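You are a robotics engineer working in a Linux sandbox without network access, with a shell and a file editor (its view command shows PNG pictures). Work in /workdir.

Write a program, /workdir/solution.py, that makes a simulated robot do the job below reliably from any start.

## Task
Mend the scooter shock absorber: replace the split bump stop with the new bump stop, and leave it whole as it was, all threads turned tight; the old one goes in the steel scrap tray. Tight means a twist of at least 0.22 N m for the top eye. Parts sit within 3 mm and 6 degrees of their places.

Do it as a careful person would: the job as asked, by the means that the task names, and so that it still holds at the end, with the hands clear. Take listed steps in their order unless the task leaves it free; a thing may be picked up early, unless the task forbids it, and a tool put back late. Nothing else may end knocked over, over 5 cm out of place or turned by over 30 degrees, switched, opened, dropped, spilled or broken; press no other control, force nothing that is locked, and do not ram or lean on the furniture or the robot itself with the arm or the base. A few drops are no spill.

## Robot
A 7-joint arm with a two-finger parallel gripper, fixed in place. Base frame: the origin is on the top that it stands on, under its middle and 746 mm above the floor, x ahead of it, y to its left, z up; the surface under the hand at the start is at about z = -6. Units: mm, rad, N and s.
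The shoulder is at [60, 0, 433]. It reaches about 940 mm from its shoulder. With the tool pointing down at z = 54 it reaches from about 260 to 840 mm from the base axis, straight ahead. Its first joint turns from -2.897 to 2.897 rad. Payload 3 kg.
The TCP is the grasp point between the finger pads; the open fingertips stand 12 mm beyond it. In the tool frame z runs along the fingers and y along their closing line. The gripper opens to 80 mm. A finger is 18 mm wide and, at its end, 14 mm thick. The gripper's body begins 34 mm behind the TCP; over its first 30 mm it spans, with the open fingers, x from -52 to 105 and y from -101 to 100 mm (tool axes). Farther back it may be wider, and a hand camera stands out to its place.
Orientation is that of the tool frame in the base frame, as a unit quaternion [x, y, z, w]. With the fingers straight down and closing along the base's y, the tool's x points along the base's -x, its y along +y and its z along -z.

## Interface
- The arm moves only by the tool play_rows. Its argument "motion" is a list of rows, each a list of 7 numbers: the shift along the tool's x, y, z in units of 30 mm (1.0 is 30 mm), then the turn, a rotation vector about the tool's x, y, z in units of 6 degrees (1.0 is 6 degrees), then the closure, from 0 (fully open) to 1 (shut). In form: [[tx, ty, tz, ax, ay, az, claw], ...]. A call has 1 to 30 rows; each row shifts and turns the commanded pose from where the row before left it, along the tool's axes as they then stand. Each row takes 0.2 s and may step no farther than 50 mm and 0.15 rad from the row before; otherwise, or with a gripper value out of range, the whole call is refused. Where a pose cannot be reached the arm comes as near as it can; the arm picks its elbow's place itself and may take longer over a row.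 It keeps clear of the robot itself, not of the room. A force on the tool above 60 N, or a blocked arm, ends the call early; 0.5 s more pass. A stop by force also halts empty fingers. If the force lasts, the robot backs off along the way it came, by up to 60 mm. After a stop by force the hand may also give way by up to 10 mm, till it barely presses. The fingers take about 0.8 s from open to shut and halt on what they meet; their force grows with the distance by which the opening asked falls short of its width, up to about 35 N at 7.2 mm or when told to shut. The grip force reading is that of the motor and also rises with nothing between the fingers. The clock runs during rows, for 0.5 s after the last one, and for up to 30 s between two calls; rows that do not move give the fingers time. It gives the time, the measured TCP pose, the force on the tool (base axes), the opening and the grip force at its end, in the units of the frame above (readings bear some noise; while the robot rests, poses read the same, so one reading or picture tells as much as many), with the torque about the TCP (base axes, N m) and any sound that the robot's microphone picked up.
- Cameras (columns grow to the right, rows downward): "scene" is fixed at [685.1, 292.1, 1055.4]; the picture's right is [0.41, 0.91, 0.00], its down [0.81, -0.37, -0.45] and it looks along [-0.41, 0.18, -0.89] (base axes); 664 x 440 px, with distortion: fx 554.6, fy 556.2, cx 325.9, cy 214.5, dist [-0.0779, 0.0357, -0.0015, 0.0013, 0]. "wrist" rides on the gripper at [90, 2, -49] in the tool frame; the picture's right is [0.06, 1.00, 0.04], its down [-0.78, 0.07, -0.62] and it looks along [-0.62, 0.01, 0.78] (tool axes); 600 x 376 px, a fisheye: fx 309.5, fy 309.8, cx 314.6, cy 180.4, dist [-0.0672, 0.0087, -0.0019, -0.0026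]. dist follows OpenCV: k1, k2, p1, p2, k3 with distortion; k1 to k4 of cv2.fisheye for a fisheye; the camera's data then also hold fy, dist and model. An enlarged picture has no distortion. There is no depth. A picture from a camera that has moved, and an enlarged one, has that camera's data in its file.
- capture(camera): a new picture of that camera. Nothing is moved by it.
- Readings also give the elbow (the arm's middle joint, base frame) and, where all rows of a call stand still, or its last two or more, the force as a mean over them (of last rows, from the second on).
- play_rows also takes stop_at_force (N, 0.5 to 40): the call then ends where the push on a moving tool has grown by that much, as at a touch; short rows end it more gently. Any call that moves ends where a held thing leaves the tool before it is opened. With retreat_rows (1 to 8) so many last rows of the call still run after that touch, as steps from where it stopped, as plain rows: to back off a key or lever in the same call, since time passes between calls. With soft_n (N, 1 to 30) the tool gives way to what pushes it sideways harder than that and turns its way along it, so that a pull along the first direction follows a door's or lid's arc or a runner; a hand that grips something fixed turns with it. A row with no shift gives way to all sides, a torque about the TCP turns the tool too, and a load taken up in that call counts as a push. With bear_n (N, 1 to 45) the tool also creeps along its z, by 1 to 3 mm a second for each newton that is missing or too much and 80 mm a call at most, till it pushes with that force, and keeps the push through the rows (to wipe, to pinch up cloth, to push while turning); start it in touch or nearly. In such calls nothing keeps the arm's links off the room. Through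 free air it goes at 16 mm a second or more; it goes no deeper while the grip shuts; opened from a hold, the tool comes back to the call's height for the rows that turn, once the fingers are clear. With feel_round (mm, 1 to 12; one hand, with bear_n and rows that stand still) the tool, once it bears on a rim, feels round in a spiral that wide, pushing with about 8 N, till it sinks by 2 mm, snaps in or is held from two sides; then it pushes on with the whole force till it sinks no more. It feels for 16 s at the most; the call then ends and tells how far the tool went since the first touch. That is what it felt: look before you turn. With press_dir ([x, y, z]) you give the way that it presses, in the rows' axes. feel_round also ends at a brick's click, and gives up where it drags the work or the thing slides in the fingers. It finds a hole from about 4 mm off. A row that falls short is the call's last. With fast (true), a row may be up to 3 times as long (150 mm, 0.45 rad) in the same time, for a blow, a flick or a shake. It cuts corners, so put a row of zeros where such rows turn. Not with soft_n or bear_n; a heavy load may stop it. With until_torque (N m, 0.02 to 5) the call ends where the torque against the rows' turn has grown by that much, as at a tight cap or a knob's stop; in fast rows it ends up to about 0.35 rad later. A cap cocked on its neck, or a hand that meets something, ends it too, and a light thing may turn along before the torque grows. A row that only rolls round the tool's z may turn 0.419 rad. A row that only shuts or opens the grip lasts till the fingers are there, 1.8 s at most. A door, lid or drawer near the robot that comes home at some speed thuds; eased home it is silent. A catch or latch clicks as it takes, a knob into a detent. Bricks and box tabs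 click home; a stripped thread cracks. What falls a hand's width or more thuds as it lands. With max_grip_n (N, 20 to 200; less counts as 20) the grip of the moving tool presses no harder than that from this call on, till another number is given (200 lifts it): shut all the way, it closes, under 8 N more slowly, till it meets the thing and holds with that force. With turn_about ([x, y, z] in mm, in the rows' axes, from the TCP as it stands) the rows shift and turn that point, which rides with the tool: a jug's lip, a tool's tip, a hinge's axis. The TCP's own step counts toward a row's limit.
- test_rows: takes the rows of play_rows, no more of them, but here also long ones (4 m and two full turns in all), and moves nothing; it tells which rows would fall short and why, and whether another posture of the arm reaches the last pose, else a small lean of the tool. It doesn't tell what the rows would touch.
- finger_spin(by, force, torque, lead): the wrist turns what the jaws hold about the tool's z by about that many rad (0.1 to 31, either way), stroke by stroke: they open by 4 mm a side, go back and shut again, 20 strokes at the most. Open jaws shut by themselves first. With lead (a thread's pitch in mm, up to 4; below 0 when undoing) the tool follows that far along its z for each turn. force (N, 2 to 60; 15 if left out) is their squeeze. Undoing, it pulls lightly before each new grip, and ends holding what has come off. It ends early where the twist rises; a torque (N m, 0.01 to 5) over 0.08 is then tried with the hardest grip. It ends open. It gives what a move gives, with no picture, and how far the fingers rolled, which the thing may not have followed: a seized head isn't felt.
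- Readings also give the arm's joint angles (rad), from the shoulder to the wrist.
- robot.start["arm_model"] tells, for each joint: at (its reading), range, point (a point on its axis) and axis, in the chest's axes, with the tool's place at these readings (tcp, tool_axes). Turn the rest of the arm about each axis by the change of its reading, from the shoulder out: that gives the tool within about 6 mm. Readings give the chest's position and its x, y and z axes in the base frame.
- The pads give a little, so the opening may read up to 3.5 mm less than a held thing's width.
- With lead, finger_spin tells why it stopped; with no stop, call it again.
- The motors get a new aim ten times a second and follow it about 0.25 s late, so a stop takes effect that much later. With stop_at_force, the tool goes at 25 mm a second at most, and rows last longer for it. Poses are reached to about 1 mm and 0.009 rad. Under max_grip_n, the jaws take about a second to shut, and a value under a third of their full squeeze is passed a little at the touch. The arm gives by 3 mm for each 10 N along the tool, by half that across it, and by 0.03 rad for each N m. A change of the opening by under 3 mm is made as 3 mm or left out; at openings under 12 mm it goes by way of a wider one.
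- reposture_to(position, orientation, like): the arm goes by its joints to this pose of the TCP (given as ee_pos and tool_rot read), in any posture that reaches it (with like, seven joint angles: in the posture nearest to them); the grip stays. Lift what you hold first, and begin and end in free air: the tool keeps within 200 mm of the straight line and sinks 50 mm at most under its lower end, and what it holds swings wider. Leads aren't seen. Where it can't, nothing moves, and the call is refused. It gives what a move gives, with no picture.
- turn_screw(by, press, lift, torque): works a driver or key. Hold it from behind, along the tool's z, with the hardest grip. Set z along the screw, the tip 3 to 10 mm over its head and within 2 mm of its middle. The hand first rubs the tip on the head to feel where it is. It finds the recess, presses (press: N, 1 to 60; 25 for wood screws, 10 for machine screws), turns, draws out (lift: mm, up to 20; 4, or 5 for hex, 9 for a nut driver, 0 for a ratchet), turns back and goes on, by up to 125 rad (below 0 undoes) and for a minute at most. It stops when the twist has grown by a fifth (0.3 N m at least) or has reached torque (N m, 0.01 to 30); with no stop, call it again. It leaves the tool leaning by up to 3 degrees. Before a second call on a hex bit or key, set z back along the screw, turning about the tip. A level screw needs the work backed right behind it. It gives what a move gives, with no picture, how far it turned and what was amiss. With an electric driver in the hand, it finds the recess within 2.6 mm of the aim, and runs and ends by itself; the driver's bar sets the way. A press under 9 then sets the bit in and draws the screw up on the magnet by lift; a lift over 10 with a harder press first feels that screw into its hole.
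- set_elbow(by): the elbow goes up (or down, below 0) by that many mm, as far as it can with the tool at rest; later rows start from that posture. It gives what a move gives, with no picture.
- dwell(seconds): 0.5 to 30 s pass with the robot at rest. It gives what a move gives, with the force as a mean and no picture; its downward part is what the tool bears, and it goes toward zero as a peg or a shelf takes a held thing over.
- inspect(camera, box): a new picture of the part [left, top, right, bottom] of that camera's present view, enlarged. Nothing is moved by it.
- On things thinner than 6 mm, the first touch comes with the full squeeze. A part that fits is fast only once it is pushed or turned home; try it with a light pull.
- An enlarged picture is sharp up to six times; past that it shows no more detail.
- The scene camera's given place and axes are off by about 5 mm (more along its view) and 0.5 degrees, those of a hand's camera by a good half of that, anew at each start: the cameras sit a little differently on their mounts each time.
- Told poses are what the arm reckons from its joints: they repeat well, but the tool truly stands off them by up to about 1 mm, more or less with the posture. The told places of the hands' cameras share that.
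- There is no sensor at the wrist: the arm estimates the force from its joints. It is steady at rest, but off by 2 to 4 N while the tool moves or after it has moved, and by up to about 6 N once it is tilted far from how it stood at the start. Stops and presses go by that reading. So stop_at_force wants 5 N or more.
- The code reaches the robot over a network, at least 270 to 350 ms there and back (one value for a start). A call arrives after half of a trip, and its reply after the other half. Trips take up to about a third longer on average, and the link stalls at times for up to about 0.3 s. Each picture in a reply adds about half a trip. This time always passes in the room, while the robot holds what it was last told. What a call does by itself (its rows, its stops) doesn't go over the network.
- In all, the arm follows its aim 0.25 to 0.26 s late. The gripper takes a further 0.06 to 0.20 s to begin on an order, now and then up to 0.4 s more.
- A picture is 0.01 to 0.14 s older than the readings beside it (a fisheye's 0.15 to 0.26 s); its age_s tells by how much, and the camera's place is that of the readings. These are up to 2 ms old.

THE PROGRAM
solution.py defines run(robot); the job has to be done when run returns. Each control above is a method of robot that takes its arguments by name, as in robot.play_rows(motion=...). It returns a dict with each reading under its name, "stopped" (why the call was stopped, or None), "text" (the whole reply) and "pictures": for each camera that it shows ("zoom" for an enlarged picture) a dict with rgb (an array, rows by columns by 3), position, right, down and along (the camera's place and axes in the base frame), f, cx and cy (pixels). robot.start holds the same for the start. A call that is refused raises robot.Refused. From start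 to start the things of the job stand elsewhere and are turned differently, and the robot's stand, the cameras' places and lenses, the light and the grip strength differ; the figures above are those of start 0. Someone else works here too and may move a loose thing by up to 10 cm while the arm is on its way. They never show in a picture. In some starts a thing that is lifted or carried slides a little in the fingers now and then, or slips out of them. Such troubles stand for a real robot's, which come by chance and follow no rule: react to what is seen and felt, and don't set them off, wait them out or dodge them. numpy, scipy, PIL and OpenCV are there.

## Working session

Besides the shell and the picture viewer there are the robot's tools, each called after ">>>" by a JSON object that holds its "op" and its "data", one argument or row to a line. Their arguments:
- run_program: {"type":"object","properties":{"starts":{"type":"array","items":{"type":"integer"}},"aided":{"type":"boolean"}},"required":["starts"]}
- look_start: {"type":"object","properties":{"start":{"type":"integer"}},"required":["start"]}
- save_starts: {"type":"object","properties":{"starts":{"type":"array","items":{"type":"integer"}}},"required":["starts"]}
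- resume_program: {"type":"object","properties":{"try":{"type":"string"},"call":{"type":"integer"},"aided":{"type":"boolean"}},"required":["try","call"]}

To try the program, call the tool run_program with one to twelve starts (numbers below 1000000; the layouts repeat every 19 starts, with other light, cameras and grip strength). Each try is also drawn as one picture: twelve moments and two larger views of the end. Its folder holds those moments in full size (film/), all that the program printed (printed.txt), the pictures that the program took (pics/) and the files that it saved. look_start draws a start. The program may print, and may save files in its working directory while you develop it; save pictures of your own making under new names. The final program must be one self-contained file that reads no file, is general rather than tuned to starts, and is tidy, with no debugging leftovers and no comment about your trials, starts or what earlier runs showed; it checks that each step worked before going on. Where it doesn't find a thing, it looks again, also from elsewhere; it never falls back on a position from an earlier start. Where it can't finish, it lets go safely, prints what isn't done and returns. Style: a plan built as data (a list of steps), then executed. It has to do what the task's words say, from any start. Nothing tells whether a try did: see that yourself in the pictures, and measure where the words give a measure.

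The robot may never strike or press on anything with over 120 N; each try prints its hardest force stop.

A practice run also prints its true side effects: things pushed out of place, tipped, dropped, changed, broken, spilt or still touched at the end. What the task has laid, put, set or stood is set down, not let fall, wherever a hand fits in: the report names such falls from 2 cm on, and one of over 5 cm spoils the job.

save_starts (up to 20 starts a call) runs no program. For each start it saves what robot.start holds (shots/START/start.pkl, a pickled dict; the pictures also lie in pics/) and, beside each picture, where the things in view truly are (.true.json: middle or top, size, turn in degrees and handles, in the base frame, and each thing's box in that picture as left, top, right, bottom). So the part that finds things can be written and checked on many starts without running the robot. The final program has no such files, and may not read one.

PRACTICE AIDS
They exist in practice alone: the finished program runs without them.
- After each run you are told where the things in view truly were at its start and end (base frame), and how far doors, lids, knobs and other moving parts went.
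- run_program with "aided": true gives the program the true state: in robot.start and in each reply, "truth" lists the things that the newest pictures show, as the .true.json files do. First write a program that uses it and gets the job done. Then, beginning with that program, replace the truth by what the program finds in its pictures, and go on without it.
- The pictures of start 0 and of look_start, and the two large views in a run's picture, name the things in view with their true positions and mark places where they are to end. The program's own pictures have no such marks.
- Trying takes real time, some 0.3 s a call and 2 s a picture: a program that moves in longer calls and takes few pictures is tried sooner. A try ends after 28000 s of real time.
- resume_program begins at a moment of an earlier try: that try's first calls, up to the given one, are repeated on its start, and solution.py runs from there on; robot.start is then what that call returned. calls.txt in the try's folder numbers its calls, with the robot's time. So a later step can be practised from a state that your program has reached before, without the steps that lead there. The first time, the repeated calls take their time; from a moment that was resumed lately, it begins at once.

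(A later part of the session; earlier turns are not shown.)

```bash
cd /workdir && cat src/arm.py src/vision.py
```

```text
"""Replaces the split bump stop of a scooter shock absorber.

The absorber is surveyed with the wrist camera, taken apart down to the bump stop, and built up
again with the new stop. Things are found by fitting simple solids to the edges in the pictures.
PLAN, at the end, lists the steps. Lengths are in mm and angles in rad.
"""
import heapq
from contextlib import suppress
from copy import copy
from dataclasses import dataclass
from functools import cache, cached_property
from itertools import islice, product
from typing import NamedTuple

import cv2
import numpy as np
from scipy import ndimage
from scipy.spatial.transform import Rotation

AHEAD, LEFT, UP = np.eye(3)
FINGERTIP = 12.0
PALM = 37.4
FULL_OPENING = 80.0


class Failed(Exception):
    """A step did not work."""


class Slipped(Failed):
    """The held part has left the fingers."""


def unit(v):
    return v / (np.linalg.norm(v, axis=-1, keepdims=True) + 1e-12)


def turn(rotvec):
    return Rotation.from_rotvec(rotvec).as_matrix()


def rotvec(matrix):
    return Rotation.from_matrix(matrix).as_rotvec()


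def wrap(angle, middle=0.0, period=2 * np.pi):
    return (angle - middle + period / 2) % period - period / 2 + middle


def heading(angle):
    return np.stack([np.cos(angle), np.sin(angle), np.zeros_like(angle)], axis=-1)


def bearing(vector):
    return np.arctan2(vector[1], vector[0])


def at_height(point, z):
    return np.array([point[0], point[1], z], float)


def apart(one, other):
    """The level distance between points."""
    return np.linalg.norm((one - other)[..., :2], axis=-1)


def hand_rot(yaw, lean=0.0):
    """Fingers down with the camera on the side `yaw`; a lean lifts the camera over them."""
    return turn(UP * yaw) @ np.diag([1.0, -1.0, -1.0]) @ turn(LEFT * lean)


def hand_yaw(rot):
    return np.arctan2(rot[0, 1], -rot[1, 1])


def lean_for(upward):
    """The hand's lean at which a direction in the tool's axes points up."""
    return np.arctan2(upward[0], -upward[2])


class Arm:
    """Moves the hand to poses in the base frame and keeps track of the commanded pose."""

    MID_TWIST = 0.785
    STILL = (np.zeros(3), np.zeros(3))

    def __init__(self, robot):
        self.robot = robot
        self.reading = robot.start
        self.aim_pos, self.aim_rot = self.pos, self.rot
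        self.opening = FULL_OPENING
        self.holding = False
        self.idle_torques = []
        self.shoulder = np.add(robot.start["arm_model"]["point"][0], robot.start["chest position"])

    @property
    def pos(self):
        return np.array(self.reading["ee_pos"], float)

    @property
    def rot(self):
        return Rotation.from_quat(self.reading["tool_rot"]).as_matrix()

    @property
    def joints(self):
        return list(self.reading["joint angles"])

    @property
    def width(self):
        return self.reading["width"]

    @property
    def torque(self):
        """The torque on the hand about the upright, less what the empty hand has read lately."""
        return self.reading["ft_torque"][2] - float(np.median(self.idle_torques[-40:]))

    def rest_yaw(self, point):
        """The yaw at which the camera is on the robot's side of the hand."""
        return bearing(point - self.shoulder) + np.pi

    def twist(self, point, yaw):
        """How far the wrist is turned from its rest, within the range of the last joint."""
        return wrap(yaw - self.rest_yaw(point), self.MID_TWIST)

    def rows(self, steps):
        claw = 1.0 - self.opening / FULL_OPENING
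        return [np.r_[shift / 30.0, spin / np.radians(6.0), claw].tolist() for shift, spin in steps]

    def steps(self, poses, speed, spin, rest):
        """Steps of (shift, turn) through (position, rotation) poses; long ones swing round the shoulder."""
        steps, pos, rot = [], self.aim_pos, self.aim_rot
        for goal in poses:
            ends = []
            for end_pos, end_rot in ((pos, rot), goal):
                yaw, lean, swing = hand_yaw(end_rot), lean_for(end_rot[2]), self.rest_yaw(end_pos)
                yaw = swing + self.twist(end_pos, yaw)
                swing *= apart(pos, goal[0]) > 250.0
                ends.append(np.r_[turn(-UP * swing) @ (end_pos - self.shoulder), swing,
                                  yaw, lean, rotvec(hand_rot(yaw, lean).T @ end_rot)])
            way = ends[1] - ends[0]
            length = np.linalg.norm([*way[:3], way[3] * max(np.linalg.norm(end[:2]) for end in ends)])
            count = int(np.ceil(max(length / speed, np.linalg.norm(way[4:]) / spin) - 1e-6))
            for state in np.linspace(*ends, count + 1)[1:]:
                next_pos = self.shoulder + turn(UP * state[3]) @ state[:3]
                next_rot = hand_rot(*state[4:6]) @ turn(state[6:])
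                steps.append((rot.T @ (next_pos - pos), rotvec(rot.T @ next_rot)))
                pos, rot = next_pos, next_rot
            steps += [self.STILL] * (rest if count else 0)
        return steps or [self.STILL]

    def play(self, steps, **options):
        """Plays steps; returns why they were stopped, or None."""
        for first in range(0, len(steps), 30):
            batch = steps[first:first + 30]
            self.reading = self.robot.play_rows(motion=self.rows(batch), **options)
            path = [(self.aim_pos, self.aim_rot)]
            for shift, spin in batch:
                pos, rot = path[-1]
                path += [(pos + rot @ shift * part, rot @ turn(spin * part)) for part in np.linspace(0.05, 1, 20)]
            stopped, text, pos, rot = self.reading["stopped"], self.reading["text"], self.pos, self.rot
            if "out of reach" in text:
                stopped = stopped or "out of reach"
            if "measured one" in text or "out of reach" in text or "bear_n" in options:
                self.aim_pos, self.aim_rot = pos, rot
            elif stopped:
                self.aim_pos, self.aim_rot = min(path, key=lambda pose: np.hypot(
                    np.linalg.norm(pose[0] - pos), 100 * np.linalg.norm(pose[1] - rot)))
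            else:
                self.aim_pos, self.aim_rot = path[-1]
            if not self.holding:
                self.idle_torques.append(self.reading["ft_torque"][2])
            elif self.width < 6.0 or "left the tool" in text:
                self.holding = False
                raise Slipped("the part slipped out of the fingers")
            if stopped:
                return stopped
        return None

    def move(self, *poses, speed=35.0, spin=0.14, rest=1, **options):
        return self.play(self.steps(poses, speed, spin, rest), **options)

    def reaches(self, *poses):
        ways = (self.steps(poses, 35.0 * coarse, 0.14 * coarse, 0) for coarse in np.arange(1.0, 9.0, 0.25))
        rows = self.rows(next(steps for steps in ways if len(steps) <= 30))
        return "every row is in reach" in self.robot.test_rows(motion=rows)["text"]

    def reposture(self, pos, rot, like):
        """Goes to a pose by the joints, in the posture nearest to the angles `like`, where the arm can."""
        with suppress(self.robot.Refused):
            self.reading = self.robot.reposture_to(position=pos.tolist(), like=like,
                                                   orientation=Rotation.from_matrix(rot).as_quat().tolist())
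            self.aim_pos, self.aim_rot = (self.pos, self.rot) if self.reading["stopped"] else (pos, rot)

    def shift(self, by, **options):
        return self.move((self.aim_pos + by, self.aim_rot), **options)

    def sink(self, z, force, speed=3.0):
        """Goes straight down to a height; tells whether something was touched on the way."""
        return bool(self.shift(UP * (z - self.pos[2]), speed=speed, stop_at_force=force))

    def close_in(self, pos, rot):
        """Comes down on a pose in short stages, making up for what the arm's friction leaves over."""
        shift, spin = np.zeros(3), np.zeros(3)
        for gap in (10.0, 5.0, 0.0):
            if self.move((pos + UP * gap + shift, turn(spin) @ rot), speed=5.0, stop_at_force=10):
                raise Failed("the hand met something on its way down")
            shift += pos + UP * gap - self.pos
            spin += rotvec(rot @ self.rot.T)

    def roll(self, angle, sink=0.0, spin=0.4, **options):
        """Turns about the fingers' axis, clockwise as seen from the wrist."""
        count = max(1, int(np.ceil(abs(angle) / spin)))
        return self.play([(UP * sink * (i == 0), UP * angle / count) for i in range(count)], **options)

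    def jaws(self, *openings, **options):
        """Sets the jaws to one opening after the other."""
        self.holding, rows = False, []
        for opening in openings:
            self.opening = min(opening, FULL_OPENING)
            rows += self.rows([self.STILL])
        self.reading = self.robot.play_rows(motion=rows, **options)
        if self.reading["stopped"]:
            self.aim_pos, self.aim_rot = self.pos, self.rot


BLUE = ((220, 310), (5, 60))
RED = ((-15, 52), (22, 120))
BROWN = ((15, 85), (6, 45))
YELLOW = ((62, 115), (20, 120))
GREY = ((0, 360), (0, 10))


class View:
    """A picture with its camera; `mount` corrects the camera's place and turn in its own axes."""

    def __init__(self, picture, mount=np.zeros(6)):
        axes = np.column_stack([picture["right"], picture["down"], picture["along"]])
        self.axes = Rotation.from_matrix(axes).as_matrix()
        self.position = picture["position"] + self.axes @ mount[:3]
        self.axes = self.axes @ turn(mount[3:])
        self.focal = np.array([picture["f"], picture.get("fy", picture["f"])])
        self.centre = np.array([picture["cx"], picture["cy"]])
        self.lens, self.dist = picture.get("model"), picture.get("dist")
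        self.size = np.array(picture["rgb"].shape[1::-1])
        lab = cv2.cvtColor(np.asarray(picture["rgb"], np.float32) / 255.0, cv2.COLOR_RGB2Lab)
        self.lab = cv2.GaussianBlur(lab, (0, 0), 0.8)
        greys = self.lab[(np.linalg.norm(self.lab[..., 1:], axis=2) < 17) & (self.lab[..., 0] > 30)]
        if len(greys):
            cast = np.median(greys, axis=0)
            unclipped = np.clip((100.0 - self.lab[..., :1]) / 5.0, 0.0, 1.0)
            self.lab[..., 1:] -= cast[1:] * unclipped * (self.lab[..., :1] + 16) / (cast[0] + 16)

    def coloured(self, colour):
        """The pixels whose hue and chroma lie in a colour's ranges."""
        (first, last), (least, most) = colour
        chroma, hue = cv2.cartToPolar(self.lab[..., 1].copy(), self.lab[..., 2].copy(), angleInDegrees=True)
        return ((hue - first) % 360 <= last - first) & (chroma >= least) & (chroma < most)

    @cached_property
    def bare(self):
        """The pixels of the bare table: the largest smooth grey patch."""
        light = cv2.GaussianBlur(self.lab[..., 0], (0, 0), 0.8)
        smooth = (np.hypot(*np.gradient(light)) < 1.5) & (light > 15) & self.coloured(GREY)
        patches, _ = ndimage.label(ndimage.binary_opening(smooth, iterations=2))
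        return patches == np.bincount(patches.ravel(), minlength=2)[1:].argmax() + 1

    def local(self, points):
        return (points - self.position) @ self.axes

    def pixels(self, local):
        """Pixels of points given in the camera's axes."""
        flat, depth = local[..., :2], local[..., 2:]
        side = np.linalg.norm(flat, axis=-1, keepdims=True) + 1e-9
        if self.lens == "fisheye":
            angle = np.arctan2(side, depth)
            bend = np.polyval([*self.dist[::-1], 1.0], np.minimum(angle, 1.2) ** 2)
            return self.centre + self.focal * flat / side * angle * bend
        flat = flat / np.maximum(depth, 0.2 * side)
        if self.dist is not None:
            k1, k2, p1, p2, k3 = self.dist
            r2 = np.minimum((flat ** 2).sum(axis=-1, keepdims=True), 1.2)
            skew = np.array([p2, p1])
            flat = flat * (np.polyval([k3, k2, k1, 1.0], r2) + 2 * (flat @ skew)[..., None]) + r2 * skew
        return self.centre + self.focal * flat

    def project(self, points):
        return self.pixels(self.local(points))

    def ray(self, pixel):
        """The direction in the room that a pixel shows."""
        slope = (pixel - self.centre) / self.focal
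        for _ in range(12):
            angle = np.linalg.norm(slope) + 1e-9
            ray = np.r_[slope, angle / np.tan(angle) if self.lens == "fisheye" else 1.0]
            slope = slope + (pixel - self.pixels(ray)) / self.focal
        return self.axes @ unit(ray)

    def shows(self, pixels, margin=3.0):
        inside = np.all((pixels > margin) & (pixels < self.size - 1 - margin), axis=-1)
        if self.lens == "fisheye":
            inside &= np.linalg.norm(pixels - self.centre, axis=-1) < 0.97 * self.focal[0] - margin
        return inside

    def density(self, point):
        """Pixels to the millimetre at a point."""
        across = unit(np.cross(point - self.position, self.axes[:, 1]))
        return float(np.linalg.norm(self.project(point + across) - self.project(point)))

    def read(self, image, points):
        """Values of a map of this picture at points in the room; NaN where they are out of view."""
        pixels = self.project(points)
        col, row = np.moveaxis(np.clip(np.rint(pixels), 0, self.size - 1).astype(int), -1, 0)
        values = image[row, col].astype(float)
        values[~self.shows(pixels)] = np.nan
        return values

    def covered(self, bodies):
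        """The pixels that bodies take up."""
        mask = np.zeros(self.size[::-1], np.uint8)
        for body in bodies:
            for solid in body.solids:
                local = self.local(body.place(solid.points))
                local = local[local[:, 2] > 5.0]
                if len(local):
                    cv2.fillConvexPoly(mask, cv2.convexHull(np.rint(self.pixels(local)).astype(np.int32)), 1)
        return mask > 0


class Solid:
    """A convex prism or cone: its faces, and samples of the edges that a picture may show."""

    def __init__(self, radius, bottom, top, sides=48, flare=1.0, stretch=1.0, bore=None, sunk=0.0, flanks=True):
        spokes = heading((np.arange(sides) + 0.5) * 2 * np.pi / sides) * [1.0, stretch, 1.0]
        low = spokes * radius + UP * bottom
        high = spokes * radius * flare + UP * top
        walls = unit(np.cross(np.roll(low, -1, axis=0) - low, high - low))
        rims = [(low, -UP, walls), (high, UP, walls)]
        if bore:
            rims += [(spokes * bore + UP * (bottom + sunk), -UP, -UP), (spokes * bore + UP * (top - sunk), UP, UP)]
        rounded = sides > 8
        lines = [(rim, np.roll(rim, -1, axis=0), one, other, 0.0, 1 if rounded else 40 // sides)
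                 for rim, one, other in rims]
        if flanks:
            count = int(np.clip(6 * (top - bottom) / radius, 1, 16))
            lines.append((low, high, walls, np.roll(walls, 1, axis=0), float(rounded), count))
        edges = np.concatenate([
            np.stack(np.broadcast_arrays(start + (end - start) * (i + 0.5) / count, unit(end - start),
                                         one, other, smooth), axis=1)
            for start, end, one, other, smooth, count in lines for i in range(count)])
        self.points, self.tangents, self.faces = edges[:, 0], edges[:, 1], edges[:, 2:4]
        self.smooth = edges[:, 4, 0] > 0
        self.normals = np.vstack([walls, -UP, UP])
        self.offsets = np.r_[(walls * low).sum(axis=1), -bottom, top]

    def moved(self, shift, rot=np.eye(3)):
        solid = copy(self)
        solid.points, solid.tangents = self.points @ rot.T + shift, self.tangents @ rot.T
        solid.faces, solid.normals = self.faces @ rot.T, self.normals @ rot.T
        solid.offsets = self.offsets + solid.normals @ shift
        return solid

    def facing(self, eye):
        front = np.einsum("nfk,nk->nf", self.faces, eye - self.points) > 0
        return np.where(self.smooth, front[:, 0] != front[:, 1], front.any(axis=1))

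    def hides(self, points, eye, margin):
        """Whether the sight lines from the points to the eye pass through this solid."""
        rate = unit(eye - points) @ self.normals.T + 1e-9
        reach = (self.offsets + margin - points @ self.normals.T) / rate
        enter = np.where(rate < 0, reach, 0.0).max(axis=1)
        return enter + 0.5 < np.where(rate > 0, reach, np.inf).min(axis=1)


def block(length, breadth, bottom, top, at=np.zeros(3), **shape):
    return Solid(length / np.sqrt(2.0), bottom, top, sides=4, stretch=breadth / length, **shape).moved(at)


class Body:
    """Solids at a place, with a turn and a size."""

    def __init__(self, solids, pos, rot=np.eye(3), scale=1.0):
        self.solids, self.pos, self.rot, self.scale = solids, np.array(pos, float), rot, scale

    @property
    def axis(self):
        return self.rot[:, 2]

    @cached_property
    def hull(self):
        return self.place(np.vstack([solid.points for solid in self.solids]))

    @property
    def middle(self):
        return (self.hull.min(axis=0) + self.hull.max(axis=0)) / 2

    @property
    def bottom(self):
        return self.hull[:, 2].min()

    @property
    def top(self):
        return self.hull[:, 2].max()

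    def place(self, points):
        return self.pos + self.scale * np.asarray(points) @ self.rot.T

    def own(self, points):
        return (points - self.pos) @ np.linalg.inv(self.rot).T / self.scale

    def moved(self, shift=np.zeros(3), rot=np.eye(3), about=np.zeros(3)):
        return Body(self.solids, about + rot @ (self.pos - about) + shift, rot @ self.rot, self.scale)

    def depth(self, points):
        """About how deep points lie inside the body; negative outside."""
        own = self.own(points)
        return self.scale * np.max([(s.offsets - own @ s.normals.T).min(axis=-1) for s in self.solids], axis=0)

    def gap(self, other):
        return -max(self.depth(other.hull).max(), other.depth(self.hull).max())

    def hides(self, points, eye, margin=1.0):
        return np.any([solid.hides(self.own(points), self.own(eye), margin) for solid in self.solids], axis=0)

    def outline(self, eye, screens=()):
        """Edge samples and their directions, in the body's own axes, that are seen from `eye`."""
        points, tangents = [], []
        for solid in self.solids:
            seen = np.flatnonzero(solid.facing(self.own(eye)))
            for other in self.solids:
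                if other is not solid:
                    seen = seen[~other.hides(solid.points[seen], self.own(eye), -0.05)]
            for screen in screens:
                seen = seen[~screen.hides(self.place(solid.points[seen]), eye)]
            points.append(solid.points[seen])
            tangents.append(solid.tangents[seen])
        return np.vstack(points), np.vstack(tangents)


def drawn(view, body, screens=()):
    """A body's visible edge samples with their pixels and their normals in the picture."""
    points, tangents = body.outline(view.position, screens)
    pixels = view.project(body.place(points))
    along = unit(view.project(body.place(points + 0.05 * tangents)) - pixels)
    return points, pixels, along[:, ::-1] * [1.0, -1.0]


def nearest_edges(view, pixels, normals, reach):
    """For each pixel, the offset of the likeliest edge along its normal and how distinct that is."""
    offsets = np.arange(-np.ceil(reach) - 2, np.ceil(reach) + 3)
    along = normals[:, ::-1] * [1.0, -1.0]
    profile = 0.0
    for aside in (-3.0, -1.5, 0.0, 1.5, 3.0):
        grid = (pixels + along * aside)[:, None] + normals[:, None] * offsets[:, None]
        profile = profile + cv2.remap(view.lab, grid.astype(np.float32), None, cv2.INTER_LINEAR,
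                                      borderMode=cv2.BORDER_REPLICATE) / 5.0
    slope = np.linalg.norm(profile[:, 2:] - profile[:, :-2], axis=2) / 2.0
    before, here, after = slope[:, :-2], slope[:, 1:-1], slope[:, 2:]
    distinct = np.where((here >= before) & (here > after), here ** 2 / (here ** 2 + 1.0), 0.0)
    best = (np.arange(len(pixels)), (distinct * np.exp(-(offsets[2:-2] / reach) ** 2)).argmax(axis=1))
    fraction = (after - before)[best] / np.maximum(2 * (2 * here - before - after)[best], 1e-6)
    return offsets[2:-2][best[1]] + np.clip(fraction, -0.5, 0.5), distinct[best]


def support(view, body, screens=(), tolerance=0.5):
    """The share of a body's edges that the picture shows where they should be."""
    _, pixels, normals = drawn(view, body, screens)
    shown = view.shows(pixels)
    if shown.sum() < 0.35 * len(body.outline(view.position)[0]):
        return 0.0
    reach = max(1.5, tolerance * view.density(body.middle))
    offset, distinct = nearest_edges(view, pixels[shown], normals[shown], reach)
    return float(np.mean((np.abs(offset) < reach) * np.clip(2 * distinct - 0.4, 0, 1)))


def snap(views, body, spread, slack=1.0, frame=np.eye(3), screens=(), mount=np.zeros(6)):
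    """Pulls a body's edges onto those of the pictures.

    `spread` tells how far its shift and turn (in the axes `frame`), its size and the camera's
    mount may be off. Returns the fitted body and mount.
    """
    spread = np.r_[spread, np.zeros(13 - len(spread))]
    free = np.flatnonzero(spread)
    change = np.r_[np.zeros(7), mount]

    def changed(by):
        return Body(body.solids, body.pos + frame @ by[:3], turn(frame @ by[3:6]) @ body.rot,
                    body.scale * (1 + by[6]))

    def seen(view, points, by):
        return view.pixels((view.local(changed(by).place(points)) - by[7:10]) @ turn(by[10:]))

    for reach in slack * np.array([2.0, 1.5, 1.0, 0.6, 0.4, 0.4]):
        rows, wants = [np.eye(len(free))], [-change[free] / spread[free]]
        for view in views:
            points, pixels, normals = drawn(view, changed(change), screens)
            shown = view.shows(pixels)
            if not shown.any():
                continue
            points, normals = points[shown], normals[shown]
            pixels = seen(view, points, change)
            span = max(2.0, reach * view.density(body.middle))
            offset, distinct = nearest_edges(view, pixels, normals, span)
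            weight = np.sqrt(distinct / (1 + (2 * offset / span) ** 2)) / span
            slopes = [((seen(view, points, change + 0.01 * spread * np.eye(13)[i]) - pixels) * normals).sum(axis=1)
                      for i in free]
            rows.append(100 * np.column_stack(slopes) * weight[:, None])
            wants.append(offset * weight)
        change[free] += spread[free] * np.linalg.lstsq(np.vstack(rows), np.concatenate(wants), rcond=None)[0]
    return changed(change), change[7:]


def slide(view, guesses, radius, cell=0.8, screens=()):
    """Slides each guessed body's outline over the picture; returns the scores and where the middles end."""
    density = view.density(guesses[0].middle)
    zoom = min(1.0, 1.0 / (cell * density))
    lab = cv2.resize(view.lab, None, fx=zoom, fy=zoom, interpolation=cv2.INTER_AREA)
    gx, gy = (cv2.Sobel(lab, cv2.CV_32F, *order, scale=0.125) for order in ((1, 0), (0, 1)))
    slopes = [np.linalg.norm(gx * np.cos(a) + gy * np.sin(a), axis=2) for a in np.arange(12) * np.pi / 12]
    span = int(radius * density * zoom) + 1
    maps = []
    for i, slope in enumerate(slopes):
        edge = np.maximum(slope - 2 * slopes[i - 6] - 0.3, 0.0).astype(np.float32)
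        maps.append(np.pad(cv2.GaussianBlur(edge / (edge + 1.5), (0, 0), 0.7), span))
    scores, middles = [], []
    for body in guesses:
        _, pixels, normals = drawn(view, body, screens)
        shown = view.shows(pixels, 1.0 / zoom)
        bins = np.rint(bearing(normals.T) * 12 / np.pi).astype(int) % 12
        score = np.zeros((2 * span + 1, 2 * span + 1), np.float32)
        for (col, row), i in zip(((pixels[shown] + 0.5) * zoom).astype(int), bins[shown]):
            score += maps[i][row:row + 2 * span + 1, col:col + 2 * span + 1]
        best = np.array(np.unravel_index(score.argmax(), score.shape))[::-1]
        scores.append(score.max() / max(shown.sum(), 0.7 * len(shown), 30))
        middles.append(view.project(body.middle) + (best - span) / zoom)
    return np.array(scores), np.array(middles)


def tint(view, body, colour, screens=()):
    """The share of a body's picture that has this colour."""
    core = body.middle + 0.88 * (body.hull - body.middle)
    for screen in screens:
        core = core[~screen.hides(core, view.position)]
    values = view.read(view.coloured(colour), core)
    return np.sum(values == 1) / max(np.isfinite(values).sum(), 1)


def recognise(view, thing, guesses, radius, spread, screens, frame=np.eye(3), doubts=0.0):
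    """The thing's body as the picture shows it within `radius` of one of the guesses, or None."""
    scores, middles = slide(view, guesses, radius, 0.8 * thing.slack, screens)
    ways, doubts = frame * spread[:3], np.broadcast_to(doubts, len(guesses))
    best, best_score = None, thing.least_support
    for i in np.argsort(scores * (doubts - 1.0))[:7]:
        body = guesses[i]
        for _ in range(3):
            pixel = view.project(body.middle)
            slopes = 100 * (view.project(body.middle + 0.01 * ways.T) - pixel).T
            body = body.moved(ways @ np.linalg.lstsq(slopes, middles[i] - pixel, rcond=None)[0])
        body, _ = snap([view], body, spread, thing.slack, frame, screens)
        score = support(view, body, screens, 0.5 * thing.slack) * (1.0 - doubts[i])
        if score > best_score and tint(view, body, thing.colour, screens) > 0.5:
            best, best_score = body, score
    return best


def triangulate(views, guesses, radius, screens=()):
    """The guess that fits all the views best, moved to where their sight lines meet."""
    slides = [slide(view, guesses, radius, 1.2, screens) for view in views]
    best = np.sum([scores for scores, _ in slides], axis=0).argmax()
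    rays = [view.ray(middles[best]) for view, (_, middles) in zip(views, slides)]
    across = [np.eye(3) - np.outer(ray, ray) for ray in rays]
    middle = np.linalg.solve(sum(across), sum(a @ view.position for a, view in zip(across, views)))
    return guesses[best].moved(middle - guesses[best].middle)
```

```bash
cd /workdir && cat src/things.py src/bench.py
```

```text
@dataclass(frozen=True, eq=False)
class Thing:
    """A loose thing at its nominal size, with its foot at the origin."""

    name: str
    colour: tuple
    solids: list
    height: float
    width: float = 0.0
    waist: float = 0.0          # the height at which it is gripped
    seat: float = 0.0           # the height of its foot in the absorber
    squeeze: float = 30.0
    reversible: bool = True     # alike at both ends
    other_rests: tuple = ()     # turns that lay it on its other faces
    soft: bool = False          # squashed by the grip
    slack: float = 1.0          # how roughly its shape is known
    least_support: float = 0.55     # the share of its edges that a picture must show


ON_SIDE = turn(LEFT * np.pi / 2)
ON_FACE = turn(AHEAD * np.pi / 2)
STOP_CORE = Solid(11.2, 0.0, 18.0, bore=5.45, sunk=1.1, flanks=False)

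EYE = Thing("top eye", YELLOW,
            [Solid(12.4, 0.0, 14.7, sides=6), Solid(14.95, -9.1, 9.1).moved(UP * 31.7, ON_FACE),
             Solid(8.3, -10.0, 10.0, flanks=False).moved(UP * 31.7, ON_FACE)],
            47.0, width=20.0, waist=31.7, seat=157.0, squeeze=40.0, reversible=False,
            other_rests=(turn(AHEAD * 1.62), turn(LEFT * 1.5)))
PLATE = Thing("top plate", GREY, [Solid(24.0, 0.1, 8.6), Solid(5.5, 0.0, 11.2, flanks=False)],
              11.5, width=48.0, waist=4.5, seat=145.5, reversible=False,
              other_rests=(ON_SIDE, turn(LEFT * np.pi)), least_support=0.72)
SPRING = Thing("coil spring", RED, [Solid(21.9, 0.1, 76.0, bore=16.85)],
               76.0, width=44.0, waist=62.0, seat=69.5, other_rests=(ON_SIDE,))
SLEEVE = Thing("dust sleeve", GREY, [Solid(16.0, 0.6, 67.4), Solid(13.9, 0.1, 67.9, flanks=False)],
               68.0, width=32.0, waist=56.0, seat=69.5, squeeze=20.0, other_rests=(ON_SIDE,), least_support=0.65)
RING = Thing("steel stop ring", GREY, [Solid(12.2, 0.5, 9.5), Solid(6.7, 0.0, 10.0, flanks=False)],
             10.0, width=24.0, waist=5.0, seat=123.0, other_rests=(ON_SIDE,), least_support=0.72)
OLD_STOP = Thing("split bump stop", BROWN, [STOP_CORE, Solid(12.2, 1.4, 16.6)],
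                 18.0, width=24.0, waist=13.0, seat=105.0, squeeze=20.0, other_rests=(ON_SIDE,), soft=True)
NEW_STOP = Thing("new bump stop", YELLOW,
                 [STOP_CORE, Solid(12.2, 1.4, 5.0), Solid(12.2, 7.6, 10.4), Solid(12.2, 13.0, 16.6)],
                 18.0, width=24.0, waist=13.0, seat=105.0, squeeze=20.0, other_rests=(ON_SIDE,), soft=True)
TRAY = Thing("scrap tray", GREY, [block(112.0, 86.0, 0.0, 23.0, flare=1.1, flanks=False)], 23.0,
             slack=2.5, least_support=0.62)
STACK = (OLD_STOP, RING, SLEEVE, SPRING, PLATE, EYE)

ROD_TIP = 172.8
PITCH = 1.3
TIGHTENING_TORQUE = 0.45    # N m: the 0.22 asked for, plus what the arm's own friction may add to the reading
BASE_SOLIDS = [block(79.9, 70.1, 1.9, 4.5, flanks=False), block(124.1, 23.9, 1.6, 1.9, flanks=False)]
STRUT_SOLIDS = [block(125.0, 24.0, -9.0, 5.5), block(80.0, 70.0, -9.0, 6.0), block(36.0, 44.0, 0.0, 45.0),
                Solid(26.0, 45.0, 60.0), Solid(22.5, 60.0, 69.5), Solid(11.8, 69.5, 105.0)]
ROD_SOLIDS = [Solid(5.2, 105.0, ROD_TIP, sides=12)]
TRAY_WALLS = [wall for side in (-1, 1) for wall in (block(128.0, 10.0, 0.0, 24.0, at=LEFT * 45.0 * side),
                                                    block(10.0, 100.0, 0.0, 24.0, at=AHEAD * 59.0 * side))]
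LEAFLET_SLOPE = 0.95
LEAFLET_SOLIDS = [block(480.0, 360.0, -120.0, 0.0, at=LEFT * 180.0)]
STAND = Body([block(420.0, 400.0, -20.0, 105.0)], [-50.0, 0.0, 0.0])


@cache
def finger_solids(opening):
    return [solid for side in (-LEFT, LEFT) for solid in (
        block(18.0, 14.0, -8.0, FINGERTIP, at=side * (opening / 2 + 7.0)),
        block(22.0, 26.0, -PALM, -8.0, at=side * (opening / 2 + 15.0)))]


def hand_solids(lens):
    """The gripper's body, its camera and the wrist, in the tool's axes."""
    return [block(34.0, 202.0, -70.0, -PALM), block(52.0, 202.0, -105.0, -70.0),
            block(28.0, 34.0, -82.0, -44.0, at=-AHEAD * 38.0),
            block(40.0, 32.0, -20.0, 20.0, at=lens + [7.0, 0.0, -10.0]),
            block(80.0, 24.0, -88.0, -68.0, at=AHEAD * 55.0),
            Solid(52.0, -170.0, -105.0, sides=8), Solid(125.0, -290.0, -170.0, sides=8)]


CELL = 4.0
YAWS = np.arange(24) * np.pi / 12


def level_grid(middle, reach):
    steps = np.arange(-reach, reach + 1.0, CELL)
    return middle + steps[:, None, None] * AHEAD + steps[:, None] * LEFT


def spot_absorber(views):
    """Where the views show a blue base under a red spring under a golden eye, or None."""
    cells = level_grid(np.zeros(3), 900.0).reshape(-1, 3)
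    ring = heading(YAWS[::2])
    marks = ((BLUE, ring * 30.0), (RED, np.vstack([ring * 17.0 + UP * z for z in (60.0, 85.0, 110.0)])),
             (YELLOW, np.vstack([ring * 7.0 + UP * z for z in (170.0, 185.0)])))
    cells = cells[np.any([view.read(view.coloured(YELLOW), cells + UP * 180.0) == 1 for view in views], axis=0)]
    score = np.zeros(len(cells))
    for view in views:
        shares = [np.mean(view.read(view.coloured(colour), cells[:, None] + points) == 1, axis=1)
                  for colour, points in marks]
        score += np.cbrt(np.prod(shares, axis=0))
    return cells[score > 0.9 * score.max()].mean(axis=0) if np.any(score > 0.35) else None


def measure_absorber(pictures, base):
    """Fits the whole absorber to pictures from all round it; returns its base, its eye and the camera's mount."""
    views = as_given = [View(picture) for picture in pictures]
    eye = triangulate(views, [Body(EYE.solids, base.place(UP * EYE.seat * size), turn(UP * yaw), base.scale * size)
                              for yaw in YAWS / 2 for size in (0.92, 0.96, 1.0, 1.04, 1.08)], 16.0)
    whole = Body(BASE_SOLIDS, at_height(eye.pos, base.pos[2]), base.rot, (eye.pos[2] - base.pos[2]) / EYE.seat)
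    eye, mount = Body(EYE.solids, eye.pos, eye.rot, whole.scale), np.zeros(6)
    spread = [5.0, 5.0, 15.0, 0.001, 0.001, 0.05, 0.06, 2.0, 2.0, 3.0, 0.004, 0.004, 0.004]
    for slack in (4.0, 3.0, 2.0, 1.5, 1.0, 1.0):
        on_top = eye.moved(-whole.pos).moved(rot=whole.rot.T)
        solids = (BASE_SOLIDS + [PLATE.solids[0].moved(UP * PLATE.seat)]
                  + [solid.moved(UP * on_top.pos[2] / whole.scale, on_top.rot) for solid in EYE.solids])
        column = [Body([Solid(25.0, 45.0, 60.0), Solid(22.0, 60.0, PLATE.seat)], whole.pos, whole.rot, whole.scale)]
        whole, mount = snap(as_given, Body(solids, whole.pos, whole.rot, whole.scale), spread, slack,
                            screens=column, mount=mount)
        views = [View(picture, mount) for picture in pictures]
        eye, _ = snap(views, Body(EYE.solids, whole.place(UP * EYE.seat), eye.rot, whole.scale),
                      [0.0, 0.0, 1.0, 0.0, 0.0, 0.1], slack)
    if np.mean([support(view, whole, column) for view in views]) < 0.65:
        raise Failed("the absorber could not be measured")
    return Body(BASE_SOLIDS, whole.pos, whole.rot, whole.scale), eye, mount


class Bench:
    """What is known of the table and of the things on it."""

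    def __init__(self, base, eye, views):
        self.base, self.level, self.scale = base, base.pos[2], base.scale
        self.tip = base.place(UP * ROD_TIP)
        self.strut = Body(STRUT_SOLIDS, base.pos, base.rot, base.scale)
        self.rod = Body(ROD_SOLIDS, base.pos, base.rot, base.scale)
        self.things = {part: self.seated(part) for part in STACK} | {EYE: eye}
        self.cells = level_grid(base.pos, 560.0)
        self.free = np.any([view.read(view.bare, self.cells) == 1 for view in views], axis=0)
        self.table = ndimage.binary_fill_holes(ndimage.binary_closing(self.free, iterations=15))
        self.leaflet = self.find_leaflet(views)

    def find_leaflet(self, views):
        """The sloping board that faces the absorber: paper with bare table before it and at its ends."""
        paper = np.any([view.read(view.coloured(GREY) & (view.lab[..., 0] > np.median(view.lab[view.bare, 0])),
                                  self.cells) == 1 for view in views], axis=0) & ~self.free
        found = []
        for yaw in np.radians(np.arange(0.0, 360.0, 2.0)):
            along, back, _ = np.moveaxis(level_grid(np.zeros(3), 300.0) @ turn(UP * yaw), -1, 0)
            along, behind = np.abs(along), (back > 0) & (back < 60)
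            zones = ((paper, behind & (along < 205)), (self.free, behind & (along > 225) & (along < 270)),
                     (self.free, (back <= 0) & (back > -30) & (along < 205)))
            face, ends, front = (cv2.filter2D(np.float32(mask), -1, zone / zone.sum(), borderType=cv2.BORDER_CONSTANT)
                                 for mask, zone in zones)
            absorber = (self.base.pos - self.cells) @ turn(UP * yaw)
            faces_it = (np.abs(absorber[..., 0]) < 180.0) & (np.abs(absorber[..., 1] + 170.0) < 110.0)
            score = face * front * np.abs(ends) ** 0.08 * faces_it
            found.append((score.max(), yaw, score.argmax()))
        score, yaw, cell = max(found)
        if score < 0.4:
            raise Failed("the leaflet was not seen")
        return Body(LEAFLET_SOLIDS, self.cells.reshape(-1, 3)[cell], turn(UP * yaw) @ turn(AHEAD * LEAFLET_SLOPE))

    def seated(self, part):
        return Body(part.solids, self.base.place(UP * part.seat), self.base.rot, self.scale)

    def on_rod(self, body):
        return apart(body.middle, self.tip) < 15.0 and body.bottom > self.level + 50.0

    def is_seated(self, part, within=3.0):
        body = self.things[part]
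        return self.on_rod(body) and body.axis[2] > 0.996 and body.pos[2] < self.seated(part).pos[2] + within

    def on_thread(self, part):
        return part is EYE and self.is_seated(EYE, within=11.0)

    def in_tray(self, part):
        return TRAY in self.things and self.things[TRAY].depth(at_height(self.things[part].middle, self.level + 10.0)) > 0.0

    def summit(self):
        return max([self.tip[2]] + [body.top for body in self.things.values()])

    def obstacles(self, but=None, absorber=True):
        bodies = [Body(TRAY_WALLS, body.pos, body.rot, body.scale) if thing is TRAY else body
                  for thing, body in self.things.items() if thing is not but and (absorber or not self.on_rod(body))]
        return bodies + [self.leaflet, STAND] + [self.strut, self.rod] * absorber

    def rests(self, thing, point):
        """The ways in which a thing can lie at a point of the table, or on something flat there."""
        flats = [self.base] + [body for other, body in self.things.items() if other is PLATE and 0 < thing.width < 30]
        ground = max([self.level] + [body.top for body in flats if body.depth(at_height(point, self.level + 3.0)) > 0])
        bodies = []
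        for rest in (np.eye(3), *thing.other_rests):
            standing = abs(rest[2, 2]) > 0.9
            count = 1 if standing and thing not in (EYE, TRAY) else 24 if standing or thing.reversible else 48
            for yaw in np.arange(count) * np.pi / 24:
                body = Body(thing.solids, point, turn(UP * yaw) @ rest, 1.0 if thing is TRAY else self.scale)
                sunk = body.pos[2] if rest[2, 2] > 0.9 else body.bottom
                bodies.append(body.moved(at_height(point - body.middle, ground - sunk)))
        return bodies

    def strangers(self, view, thing, hand):
        """Where a wide view shows something unknown that could be the thing, the likeliest first."""
        known = view.covered(self.obstacles(but=thing) + [hand])
        shown = view.coloured(thing.colour) & ~view.bare & ~ndimage.binary_dilation(known, iterations=2)
        size = 110.0 if thing is TRAY else np.sqrt(thing.width * max(thing.width, thing.height))
        patches = view.read(shown, self.cells + UP * min(size, thing.height) / 2) == 1
        patches = ndimage.binary_fill_holes(patches & self.table)
        share = ndimage.gaussian_filter(np.float32(patches), 0.4 * size / CELL)
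        peaks = (share == ndimage.maximum_filter(share, 9)) & (share > 0.25)
        return self.cells[peaks][np.argsort(-share[peaks])]

    def parking_spots(self, shoulder, spare):
        """Free spots with room for the hand and some to spare, those near the absorber and in the open first."""
        good = ndimage.distance_transform_edt(self.free) * CELL > 55.0
        good &= ndimage.distance_transform_edt(self.table) * CELL > 75.0
        good &= (apart(self.cells, self.tip) > 145.0 + spare) & (np.abs(apart(self.cells, shoulder) - 530.0) < 190.0)
        spots = self.cells[good]
        for thing, body in self.things.items():
            spots = spots[apart(spots, body.middle) > {TRAY: 125.0, NEW_STOP: 125.0}.get(thing, 92.0) + spare]
        costs = apart(spots, self.tip) + sum(3.0 * np.maximum(wall.depth(spots) + 140.0, 0.0)
                                             for wall in (self.leaflet, STAND))
        spots = spots[np.argsort(costs)]
        while len(spots):
            yield spots[0]
            spots = spots[apart(spots, spots[0]) > 40.0]
```

```bash
cd /workdir && sed -n 1,320p src/mechanic.py
```

```text
LOOKOUT_Z = 400.0
LOOKOUT_LEAN = 0.5
LOOKOUTS = [(150.0, 0.0, 0.0), (-60.0, -100.0, 0.0), (0.0, 0.0, -1.5)]     # outward, aside, twist
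MORE_LOOKOUTS = [(60.0, -260.0, -0.8), (60.0, 260.0, 0.8), (0.0, 0.0, 1.5), (-40.0, 0.0, 3.0)]
LEANS = (0.0, -0.2, -0.4, 0.25, 0.5, 0.7, 0.8, np.pi / 2)


class Option(NamedTuple):
    """A pose of the hand that would serve."""

    cost: float
    pos: np.ndarray
    rot: np.ndarray
    opening: float
    body: Body = None       # the part that it takes
    square: bool = True     # whether the part can be stood upright


class Mechanic:
    """The steps of the job. Each looks how things stand first, so that it can be repeated after a mishap."""

    def __init__(self, robot):
        self.robot, self.arm = robot, Arm(robot)
        self.first_view, self.first_pose = View(robot.start["pictures"]["wrist"]), (self.arm.pos, self.arm.rot)
        self.hand_solids = hand_solids((self.first_view.position - self.arm.pos) @ self.arm.rot)
        self.mount = np.zeros(6)
        self.bench = None
        self.posture = self.arm.joints  # the joint angles at which the absorber was measured
        self.part = self.held = None    # the part in the fingers, and its body in the tool's axes
        self.loosened = False           # whether the eye has been turned yet
        self.free_run = 0.0             # how far the eye turns on its thread, at least, before it is tight
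        self.chosen = self.first_pose   # the pose chosen last
        self.unlucky = []               # chosen poses at which a step failed

    # Looking

    def capture(self, camera="wrist"):
        return self.robot.capture(camera=camera)["pictures"][camera]

    def enlarge(self, point, radius):
        """An enlarged picture of what lies round a point, from the wrist camera."""
        view, (pos, rot) = self.first_view, self.first_pose
        point = pos + rot @ self.arm.rot.T @ (point - self.arm.pos)
        half = np.clip(radius * view.density(point), 45, view.size[1] // 2 - 1)
        middle = np.clip(view.project(point), half, view.size - half)
        box = np.r_[middle - half, middle + half].astype(int).tolist()
        return self.robot.inspect(camera="wrist", box=box)["pictures"]["zoom"]

    def view_of(self, body, margin):
        radius = np.linalg.norm(body.hull - body.middle, axis=1).max() + margin
        return View(self.enlarge(body.middle, radius), self.mount)

    def hand(self, pos, rot, *openings):
        return Body(self.hand_solids + [solid for each in openings for solid in finger_solids(round(each))], pos, rot)

    def fingers(self):
        return Body(finger_solids(round(self.arm.width)), self.arm.pos, self.arm.rot)

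    def load(self):
        return self.held.moved(self.arm.pos, self.arm.rot)

    def lookouts(self, middle, places=LOOKOUTS):
        """Takes the camera from one high place over the table to the next."""
        arm = self.arm
        yaw, distance = arm.rest_yaw(middle), apart(middle, arm.shoulder)
        for outward, aside, twist in places:
            distant = np.clip(distance + outward, 280.0, 580.0)
            pos = at_height(arm.shoulder - turn(UP * yaw) @ [distant, aside, 0.0], LOOKOUT_Z)
            above = at_height(arm.aim_pos, max(LOOKOUT_Z, arm.aim_pos[2]))
            lean = LOOKOUT_LEAN * (twist < 2.0)
            arm.move((above, hand_rot(hand_yaw(arm.aim_rot), lean)), (pos, hand_rot(yaw + twist, lean)), rest=2)
            if arm.reading["stopped"]:
                raise Failed("the way to a lookout was blocked")
            yield self.capture()

    def find_on_table(self, thing, point):
        guesses = self.bench.rests(thing, point)
        view = self.view_of(guesses[0], 25.0)
        others = [self.fingers(), *self.bench.obstacles(but=thing)] + ([self.load()] if self.arm.holding else [])
        screens = [body for body in others if body.hides(guesses[0].hull, view.position, 20.0).any()]
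        spread = [8.0, 8.0, 1.5 * (thing is not TRAY), 0.0, 0.0, 0.2, 0.03 * (thing is TRAY)]
        return recognise(view, thing, guesses, 20.0, spread, screens)

    def find_on_rod(self, part, upside_down):
        """The part at any height on the rod, upright or else cocked."""
        bench, seated = self.bench, self.bench.seated(part)
        view, screens = self.view_of(seated.moved(UP * 8.0), 18.0), [bench.rod, self.fingers()]
        rots = [turn(UP * yaw) for yaw in YAWS / 2] if part is EYE else [turn(LEFT * np.pi * upside_down)]
        lifts = np.arange(0.0, bench.tip[2] - seated.pos[2], 8.0 if part is EYE else 3.0)
        upright = [seated.moved(UP * lift, rot, seated.middle) for lift in lifts for rot in rots]
        cocked = [body.moved(rot=rot, about=body.pos) for body in upright[::2] for rot in turn(0.3 * heading(YAWS[::3]))]
        return (recognise(view, part, upright, 4.0, [0.5, 0.5, 4.0, 0.02, 0.02, 0.2], screens)
                or recognise(view, part, cocked, 6.0, [2.0, 2.0, 4.0, 0.15, 0.15, 0.2], screens))

    def find_in_hand(self):
        """Measures how the part lies in the fingers, in which it may have tilted or slid down."""
        pos, rot, strain = self.arm.pos, self.arm.rot, np.ones(3)
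        if self.part.soft:
            strain[1] = (self.arm.width + 0.5) / (self.part.width * self.bench.scale)
        expected = self.held.moved(pos, rot * strain)
        tilts, sags = np.array(list(product(np.arange(-8, 9) * 0.06, (0.0, 4.0, 8.0, 12.0, 16.0)))).T
        guesses = [expected.moved(-UP * sag, turn(rot[:, 1] * tilt), expected.place(UP * self.part.waist))
                   for tilt, sag in zip(tilts, sags)]
        body = recognise(self.view_of(expected, 14.0), self.part, guesses, 6.0 + 0.12 * self.part.height,
                         [3.0, 0.4, 3.0, 0.01, 0.15, 0.01], [self.fingers()], rot, 0.3 * np.abs(tilts) + 0.002 * sags)
        if body is not None:
            self.held = body.moved(-pos).moved(rot=(rot / strain).T)

    def take_stock(self, *wanted):
        """Looks over the table until the wanted things and the known ones have been seen twice at one place."""
        bench = self.bench
        sightings = {thing: [body] for thing, body in bench.things.items() if not bench.on_rod(body)}
        sightings |= {thing: [] for thing in wanted if thing not in bench.things}
        for count, picture in enumerate(self.lookouts(bench.tip, LOOKOUTS + MORE_LOOKOUTS), 1):
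            view = View(picture, self.mount)
            for thing, earlier in list(sightings.items()):
                points = [body.middle for body in earlier] + list(bench.strangers(view, thing, self.fingers())[:3])
                finds = (self.find_on_table(thing, point) for point in points if view.shows(view.project(point), 10.0))
                body = next(filter(None, finds), None)
                if body and any(apart(body.middle, each.middle) < 8.0 * thing.slack for each in earlier):
                    bench.things[thing] = body
                    del sightings[thing]
                elif body:
                    earlier.append(body)
            if not sightings or (count >= len(LOOKOUTS) and sightings.keys().isdisjoint(wanted)):
                return
        for thing in sightings.keys() - bench.things.keys():
            if not sightings[thing]:
                raise Failed(f"the {thing.name} was not found")
            bench.things[thing] = sightings[thing][-1]

    def check_rod(self, part):
        """Looks whether, and how, a part sits on the rod."""
        bench = self.bench
        last = bench.things.pop(part, bench.seated(part))
        self.go_over_rod(max(bench.tip[2] + 10.0, bench.seated(part).top) + 32.0)
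        body = self.find_on_rod(part, last.axis[2] < 0.0 and not part.reversible)
        if body is not None:
            bench.things[part] = body.moved(UP * max(0.0, bench.seated(part).bottom - body.bottom))
        return body is not None

    def check_table(self, thing, rot):
        """Looks from close above whether a thing lies where it should, and notes how it lies."""
        expected = self.bench.things[thing]
        height = (70.0 if thing is TRAY else 45.0) - 100.0 * min(lean_for(rot[2]), 0.0)
        self.go(at_height(expected.middle, expected.top + height), rot)
        body = self.find_on_table(thing, expected.middle)
        if body is None:
            del self.bench.things[thing]
            self.unlucky.append(self.chosen)
            self.take_stock(thing)
            return False
        self.bench.things[thing] = body
        return np.linalg.norm(body.middle - expected.middle) < 8.0 * thing.slack

    # Moving

    def route(self, pos, rot):
        """A way to a pose: up, across with the fingers down and clear of all that stands, and down."""
        start, start_rot = self.arm.aim_pos, self.arm.aim_rot
        if apart(start, pos) < 25.0 and np.linalg.norm(rotvec(rot @ start_rot.T)) < 0.35:
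            return [(at_height(pos if pos[2] < start[2] else start, max(pos[2], start[2])), rot), (pos, rot)]
        rots = [start_rot, hand_rot(hand_yaw(start_rot)), hand_rot(hand_yaw(rot)), rot]
        load = [self.hand(np.zeros(3), np.eye(3), 0.0)] + [self.held] * self.arm.holding
        hang = -min(body.moved(rot=each).bottom for body in load for each in rots)
        z = max(self.bench.summit() + hang + 25.0, pos[2])
        ends = [at_height(start, max(z, start[2]))] * 2 + [at_height(pos, z)] * 2
        return [*zip(ends, rots), (pos, rot)]

    def go(self, pos, rot):
        stopped = self.arm.move(*self.route(pos, rot), speed=18.0 if self.arm.holding else 35.0, rest=2)
        if stopped:
            raise Failed(f"the hand was held up on its way: {stopped}")

    def unwind(self):
        """Rises into free air, turns the fingers down and takes about the posture of the survey."""
        arm = self.arm
        high = at_height(arm.aim_pos, LOOKOUT_Z)
        arm.move((high, arm.aim_rot), speed=18.0)
        if arm.pos[2] > 260.0:
            arm.reposture(high, hand_rot(arm.rest_yaw(high)), self.posture)

    def go_over_rod(self, z):
        """Goes over the rod in about the posture of the survey, since the arm's errors change with its posture."""
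        arm, tip = self.arm, self.bench.tip
        rot = hand_rot(arm.rest_yaw(tip))
        self.go(at_height(tip, z), rot)
        if abs(arm.joints[2] - self.posture[2]) > 0.8:
            self.unwind()
            self.go(at_height(tip, z), rot)

    def choose(self, options, obstacles):
        """The cheapest of the options that the hand has room and reach for."""
        arm, bench, queue, tests_left = self.arm, self.bench, [], 60
        now = arm.twist(arm.aim_pos, hand_yaw(arm.aim_rot))
        for i, (cost, pos, rot, *_) in enumerate(options):
            twist = arm.twist(pos, hand_yaw(rot))
            outward = -rot[:, 2] @ heading(arm.rest_yaw(pos))
            cost += 100.0 * max(0.0, outward - apart(pos, arm.shoulder) / 900.0)
            cost += 60.0 * sum(apart(pos, at) < 50.0 and np.sum(rot * way) > 2.85 for at, way in self.unlucky)
            if abs(twist - arm.MID_TWIST) < 2.7:
                heapq.heappush(queue, (cost + 2.0 * abs(twist) + abs(twist - now), i, False))
        while queue and tests_left:
            cost, i, has_room = heapq.heappop(queue)
            _, pos, rot, opening, *_ = options[i]
            if has_room:
                if arm.reaches(*self.route(pos, rot)):
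                    self.chosen = pos, rot
                    return options[i]
                tests_left -= 1
                continue
            hand = self.hand(pos, rot, opening, opening - 16.0)
            if hand.bottom > bench.level + 1.0 and hand.gap(bench.rod) > 1.0:
                room = min(hand.gap(body) for body in obstacles)
                if room > -3.0:
                    heapq.heappush(queue, (cost + max(0.0, 14.0 - room) ** 2 / 4 - 40.0 * min(room, 0.0), i, True))
        raise Failed("the hand has no room or no reach there")

    def approach(self, thing, plan):
        """Goes over a thing on the table, planning anew until it is seen to lie where it was; returns the plan."""
        if thing not in self.bench.things:
            self.take_stock(thing)
        for _ in range(5):
            if self.check_table(thing, plan().rot):
                return plan()
        raise Failed(f"the {thing.name} does not stay where it is")

    # Handling

    def grips(self, part, body):
        """The ways to take a part with the jaws closing level; they close askew only where nothing else fits."""
        bench, options = self.bench, []
        on_rod, standing = bench.on_rod(body), abs(body.axis[2]) > 0.75
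        all_round = standing and part is not EYE
        along = self.arm.rest_yaw(body.pos) if all_round else bearing(body.rot[:, 0] if standing else body.axis)
        ends = [body]
        if part.reversible and not standing:
            ends.append(body.moved(rot=turn(body.rot[:, 1] * np.pi), about=body.place(UP * part.height / 2)))
        floor = max(body.bottom, bench.level) if body.axis[2] > 0.75 else bench.level
        height, waist = part.height * bench.scale, part.waist * bench.scale
        highest = height - waist + FINGERTIP - min(0.45 * height, 9.0)
        under_palm = bench.tip[2] + 4.0 - PALM - bench.seated(part).pos[2] - waist
        for end, offset, lean in product(ends, YAWS, LEANS):
            square = all_round or abs(np.sin(offset)) < 0.1
            if (on_rod and part is EYE and (lean or not square)) or not (square or end is body):
                continue
            rot = hand_rot(along + offset, lean)
            righted = lean_for(end.axis @ rot)
            if square:
                pos, span = end.place(UP * part.waist), np.ptp(body.hull @ rot[:, 1])
                cost = 25.0 * min(abs(righted), 1.9) ** 2 + 100.0 * (abs(righted) > 1.9) + 40.0 * (righted < -1.2)
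                cost += 25.0 * (part is EYE and righted > 0.6)
            else:
                local = (body.hull - body.middle) @ hand_rot(along + offset)
                between = local[np.abs(local[:, 0]) < 12.0, 1]
                pos, span = body.middle + rot[:, 1] * (between.min() + between.max()) / 2, np.ptp(between)
                cost = 130.0 + 60.0 * np.sin(2 * offset) ** 2
            rise = max(0.0, floor + 2.0 + FINGERTIP * np.cos(lean) + 9.0 * abs(np.sin(lean)) - pos[2])
            if square and abs(righted) < 0.6:
                rise = max(rise, min(under_palm, highest))
            options += [Option(cost + 25.0 * lean ** 2 - spare + 8.0 * higher, pos + UP * (rise + higher), rot,
                               min(span + spare, FULL_OPENING), end, square)
                        for spare, higher in product((20.0, 7.0), (0.0, 4.5)) if span < FULL_OPENING - 3.0]
        return options

    def shut_on(self, part):
        """Shuts the jaws; on the fixed eye they close in stages, so as not to strike it."""
        width = part.width * self.bench.scale
        if part is EYE and self.bench.on_rod(self.bench.things[EYE]):
            self.arm.jaws(width + 5.0, width + 1.0)
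        self.arm.jaws(0.0, max_grip_n=part.squeeze)
        if self.arm.width < 0.6 * width:
            raise Failed(f"the jaws missed the {part.name}")
        self.arm.holding = True

    def take(self, part):
        """Takes hold of a part just seen on the rod, or lying on the table; tells whether the grip is square."""
        arm, bench = self.arm, self.bench
        on_rod = bench.on_rod(bench.things[part])

        def plan():
            option = self.choose(self.grips(part, bench.things[part]), bench.obstacles(part, absorber=not on_rod))
            arm.opening = option.opening
            return option

        grip = plan() if on_rod else self.approach(part, plan)
        self.go(at_height(grip.pos, max(bench.tip[2] * on_rod, grip.body.top) + 24.0), grip.rot)
        arm.close_in(grip.pos + UP * 4.0, grip.rot)
        arm.shift(-UP * 4.0, stop_at_force=10)
        self.shut_on(part)
        held = grip.body.moved(-arm.pos).moved(rot=arm.rot.T)
        held = held.moved(rot=turn(unit(np.cross(LEFT, held.axis)) * held.axis[1] * grip.square))
        self.part, self.held = part, held.moved(-LEFT * held.middle[1])     # the jaws square and centre it
        return grip.square

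    def lift(self):
        """Lifts the held part off the rod or the table."""
        arm, bench = self.arm, self.bench
        body = self.load()
        rise = max(bench.tip[2] + 8.0 - body.bottom, 0.0) if bench.on_rod(body) else 15.0
        bench.things.pop(self.part, None)
        top = arm.aim_pos + UP * rise
        if all(arm.move((top, arm.aim_rot), speed=5.0, stop_at_force=25) for _ in range(3)):
            raise Failed(f"the {self.part.name} does not come free")

    def pose_over(self, point, yaw, lean=None):
        """The hand's pose that stands the held part on a point; one held by its foot goes upside down."""
        if lean is None:
            lean = lean_for(self.held.axis)
            lean = lean if abs(lean) < 1.9 else wrap(lean + np.pi)
        rot = hand_rot(yaw, lean)
        body = self.held.moved(rot=rot)
        return point - at_height(body.pos if body.axis[2] > 0.99 else body.middle, body.bottom), rot

    def set_down(self, pos, rot):
        """Lowers the held part until it touches, lets go and rises."""
        arm = self.arm
        self.go(pos + UP * 10.0, rot)
```

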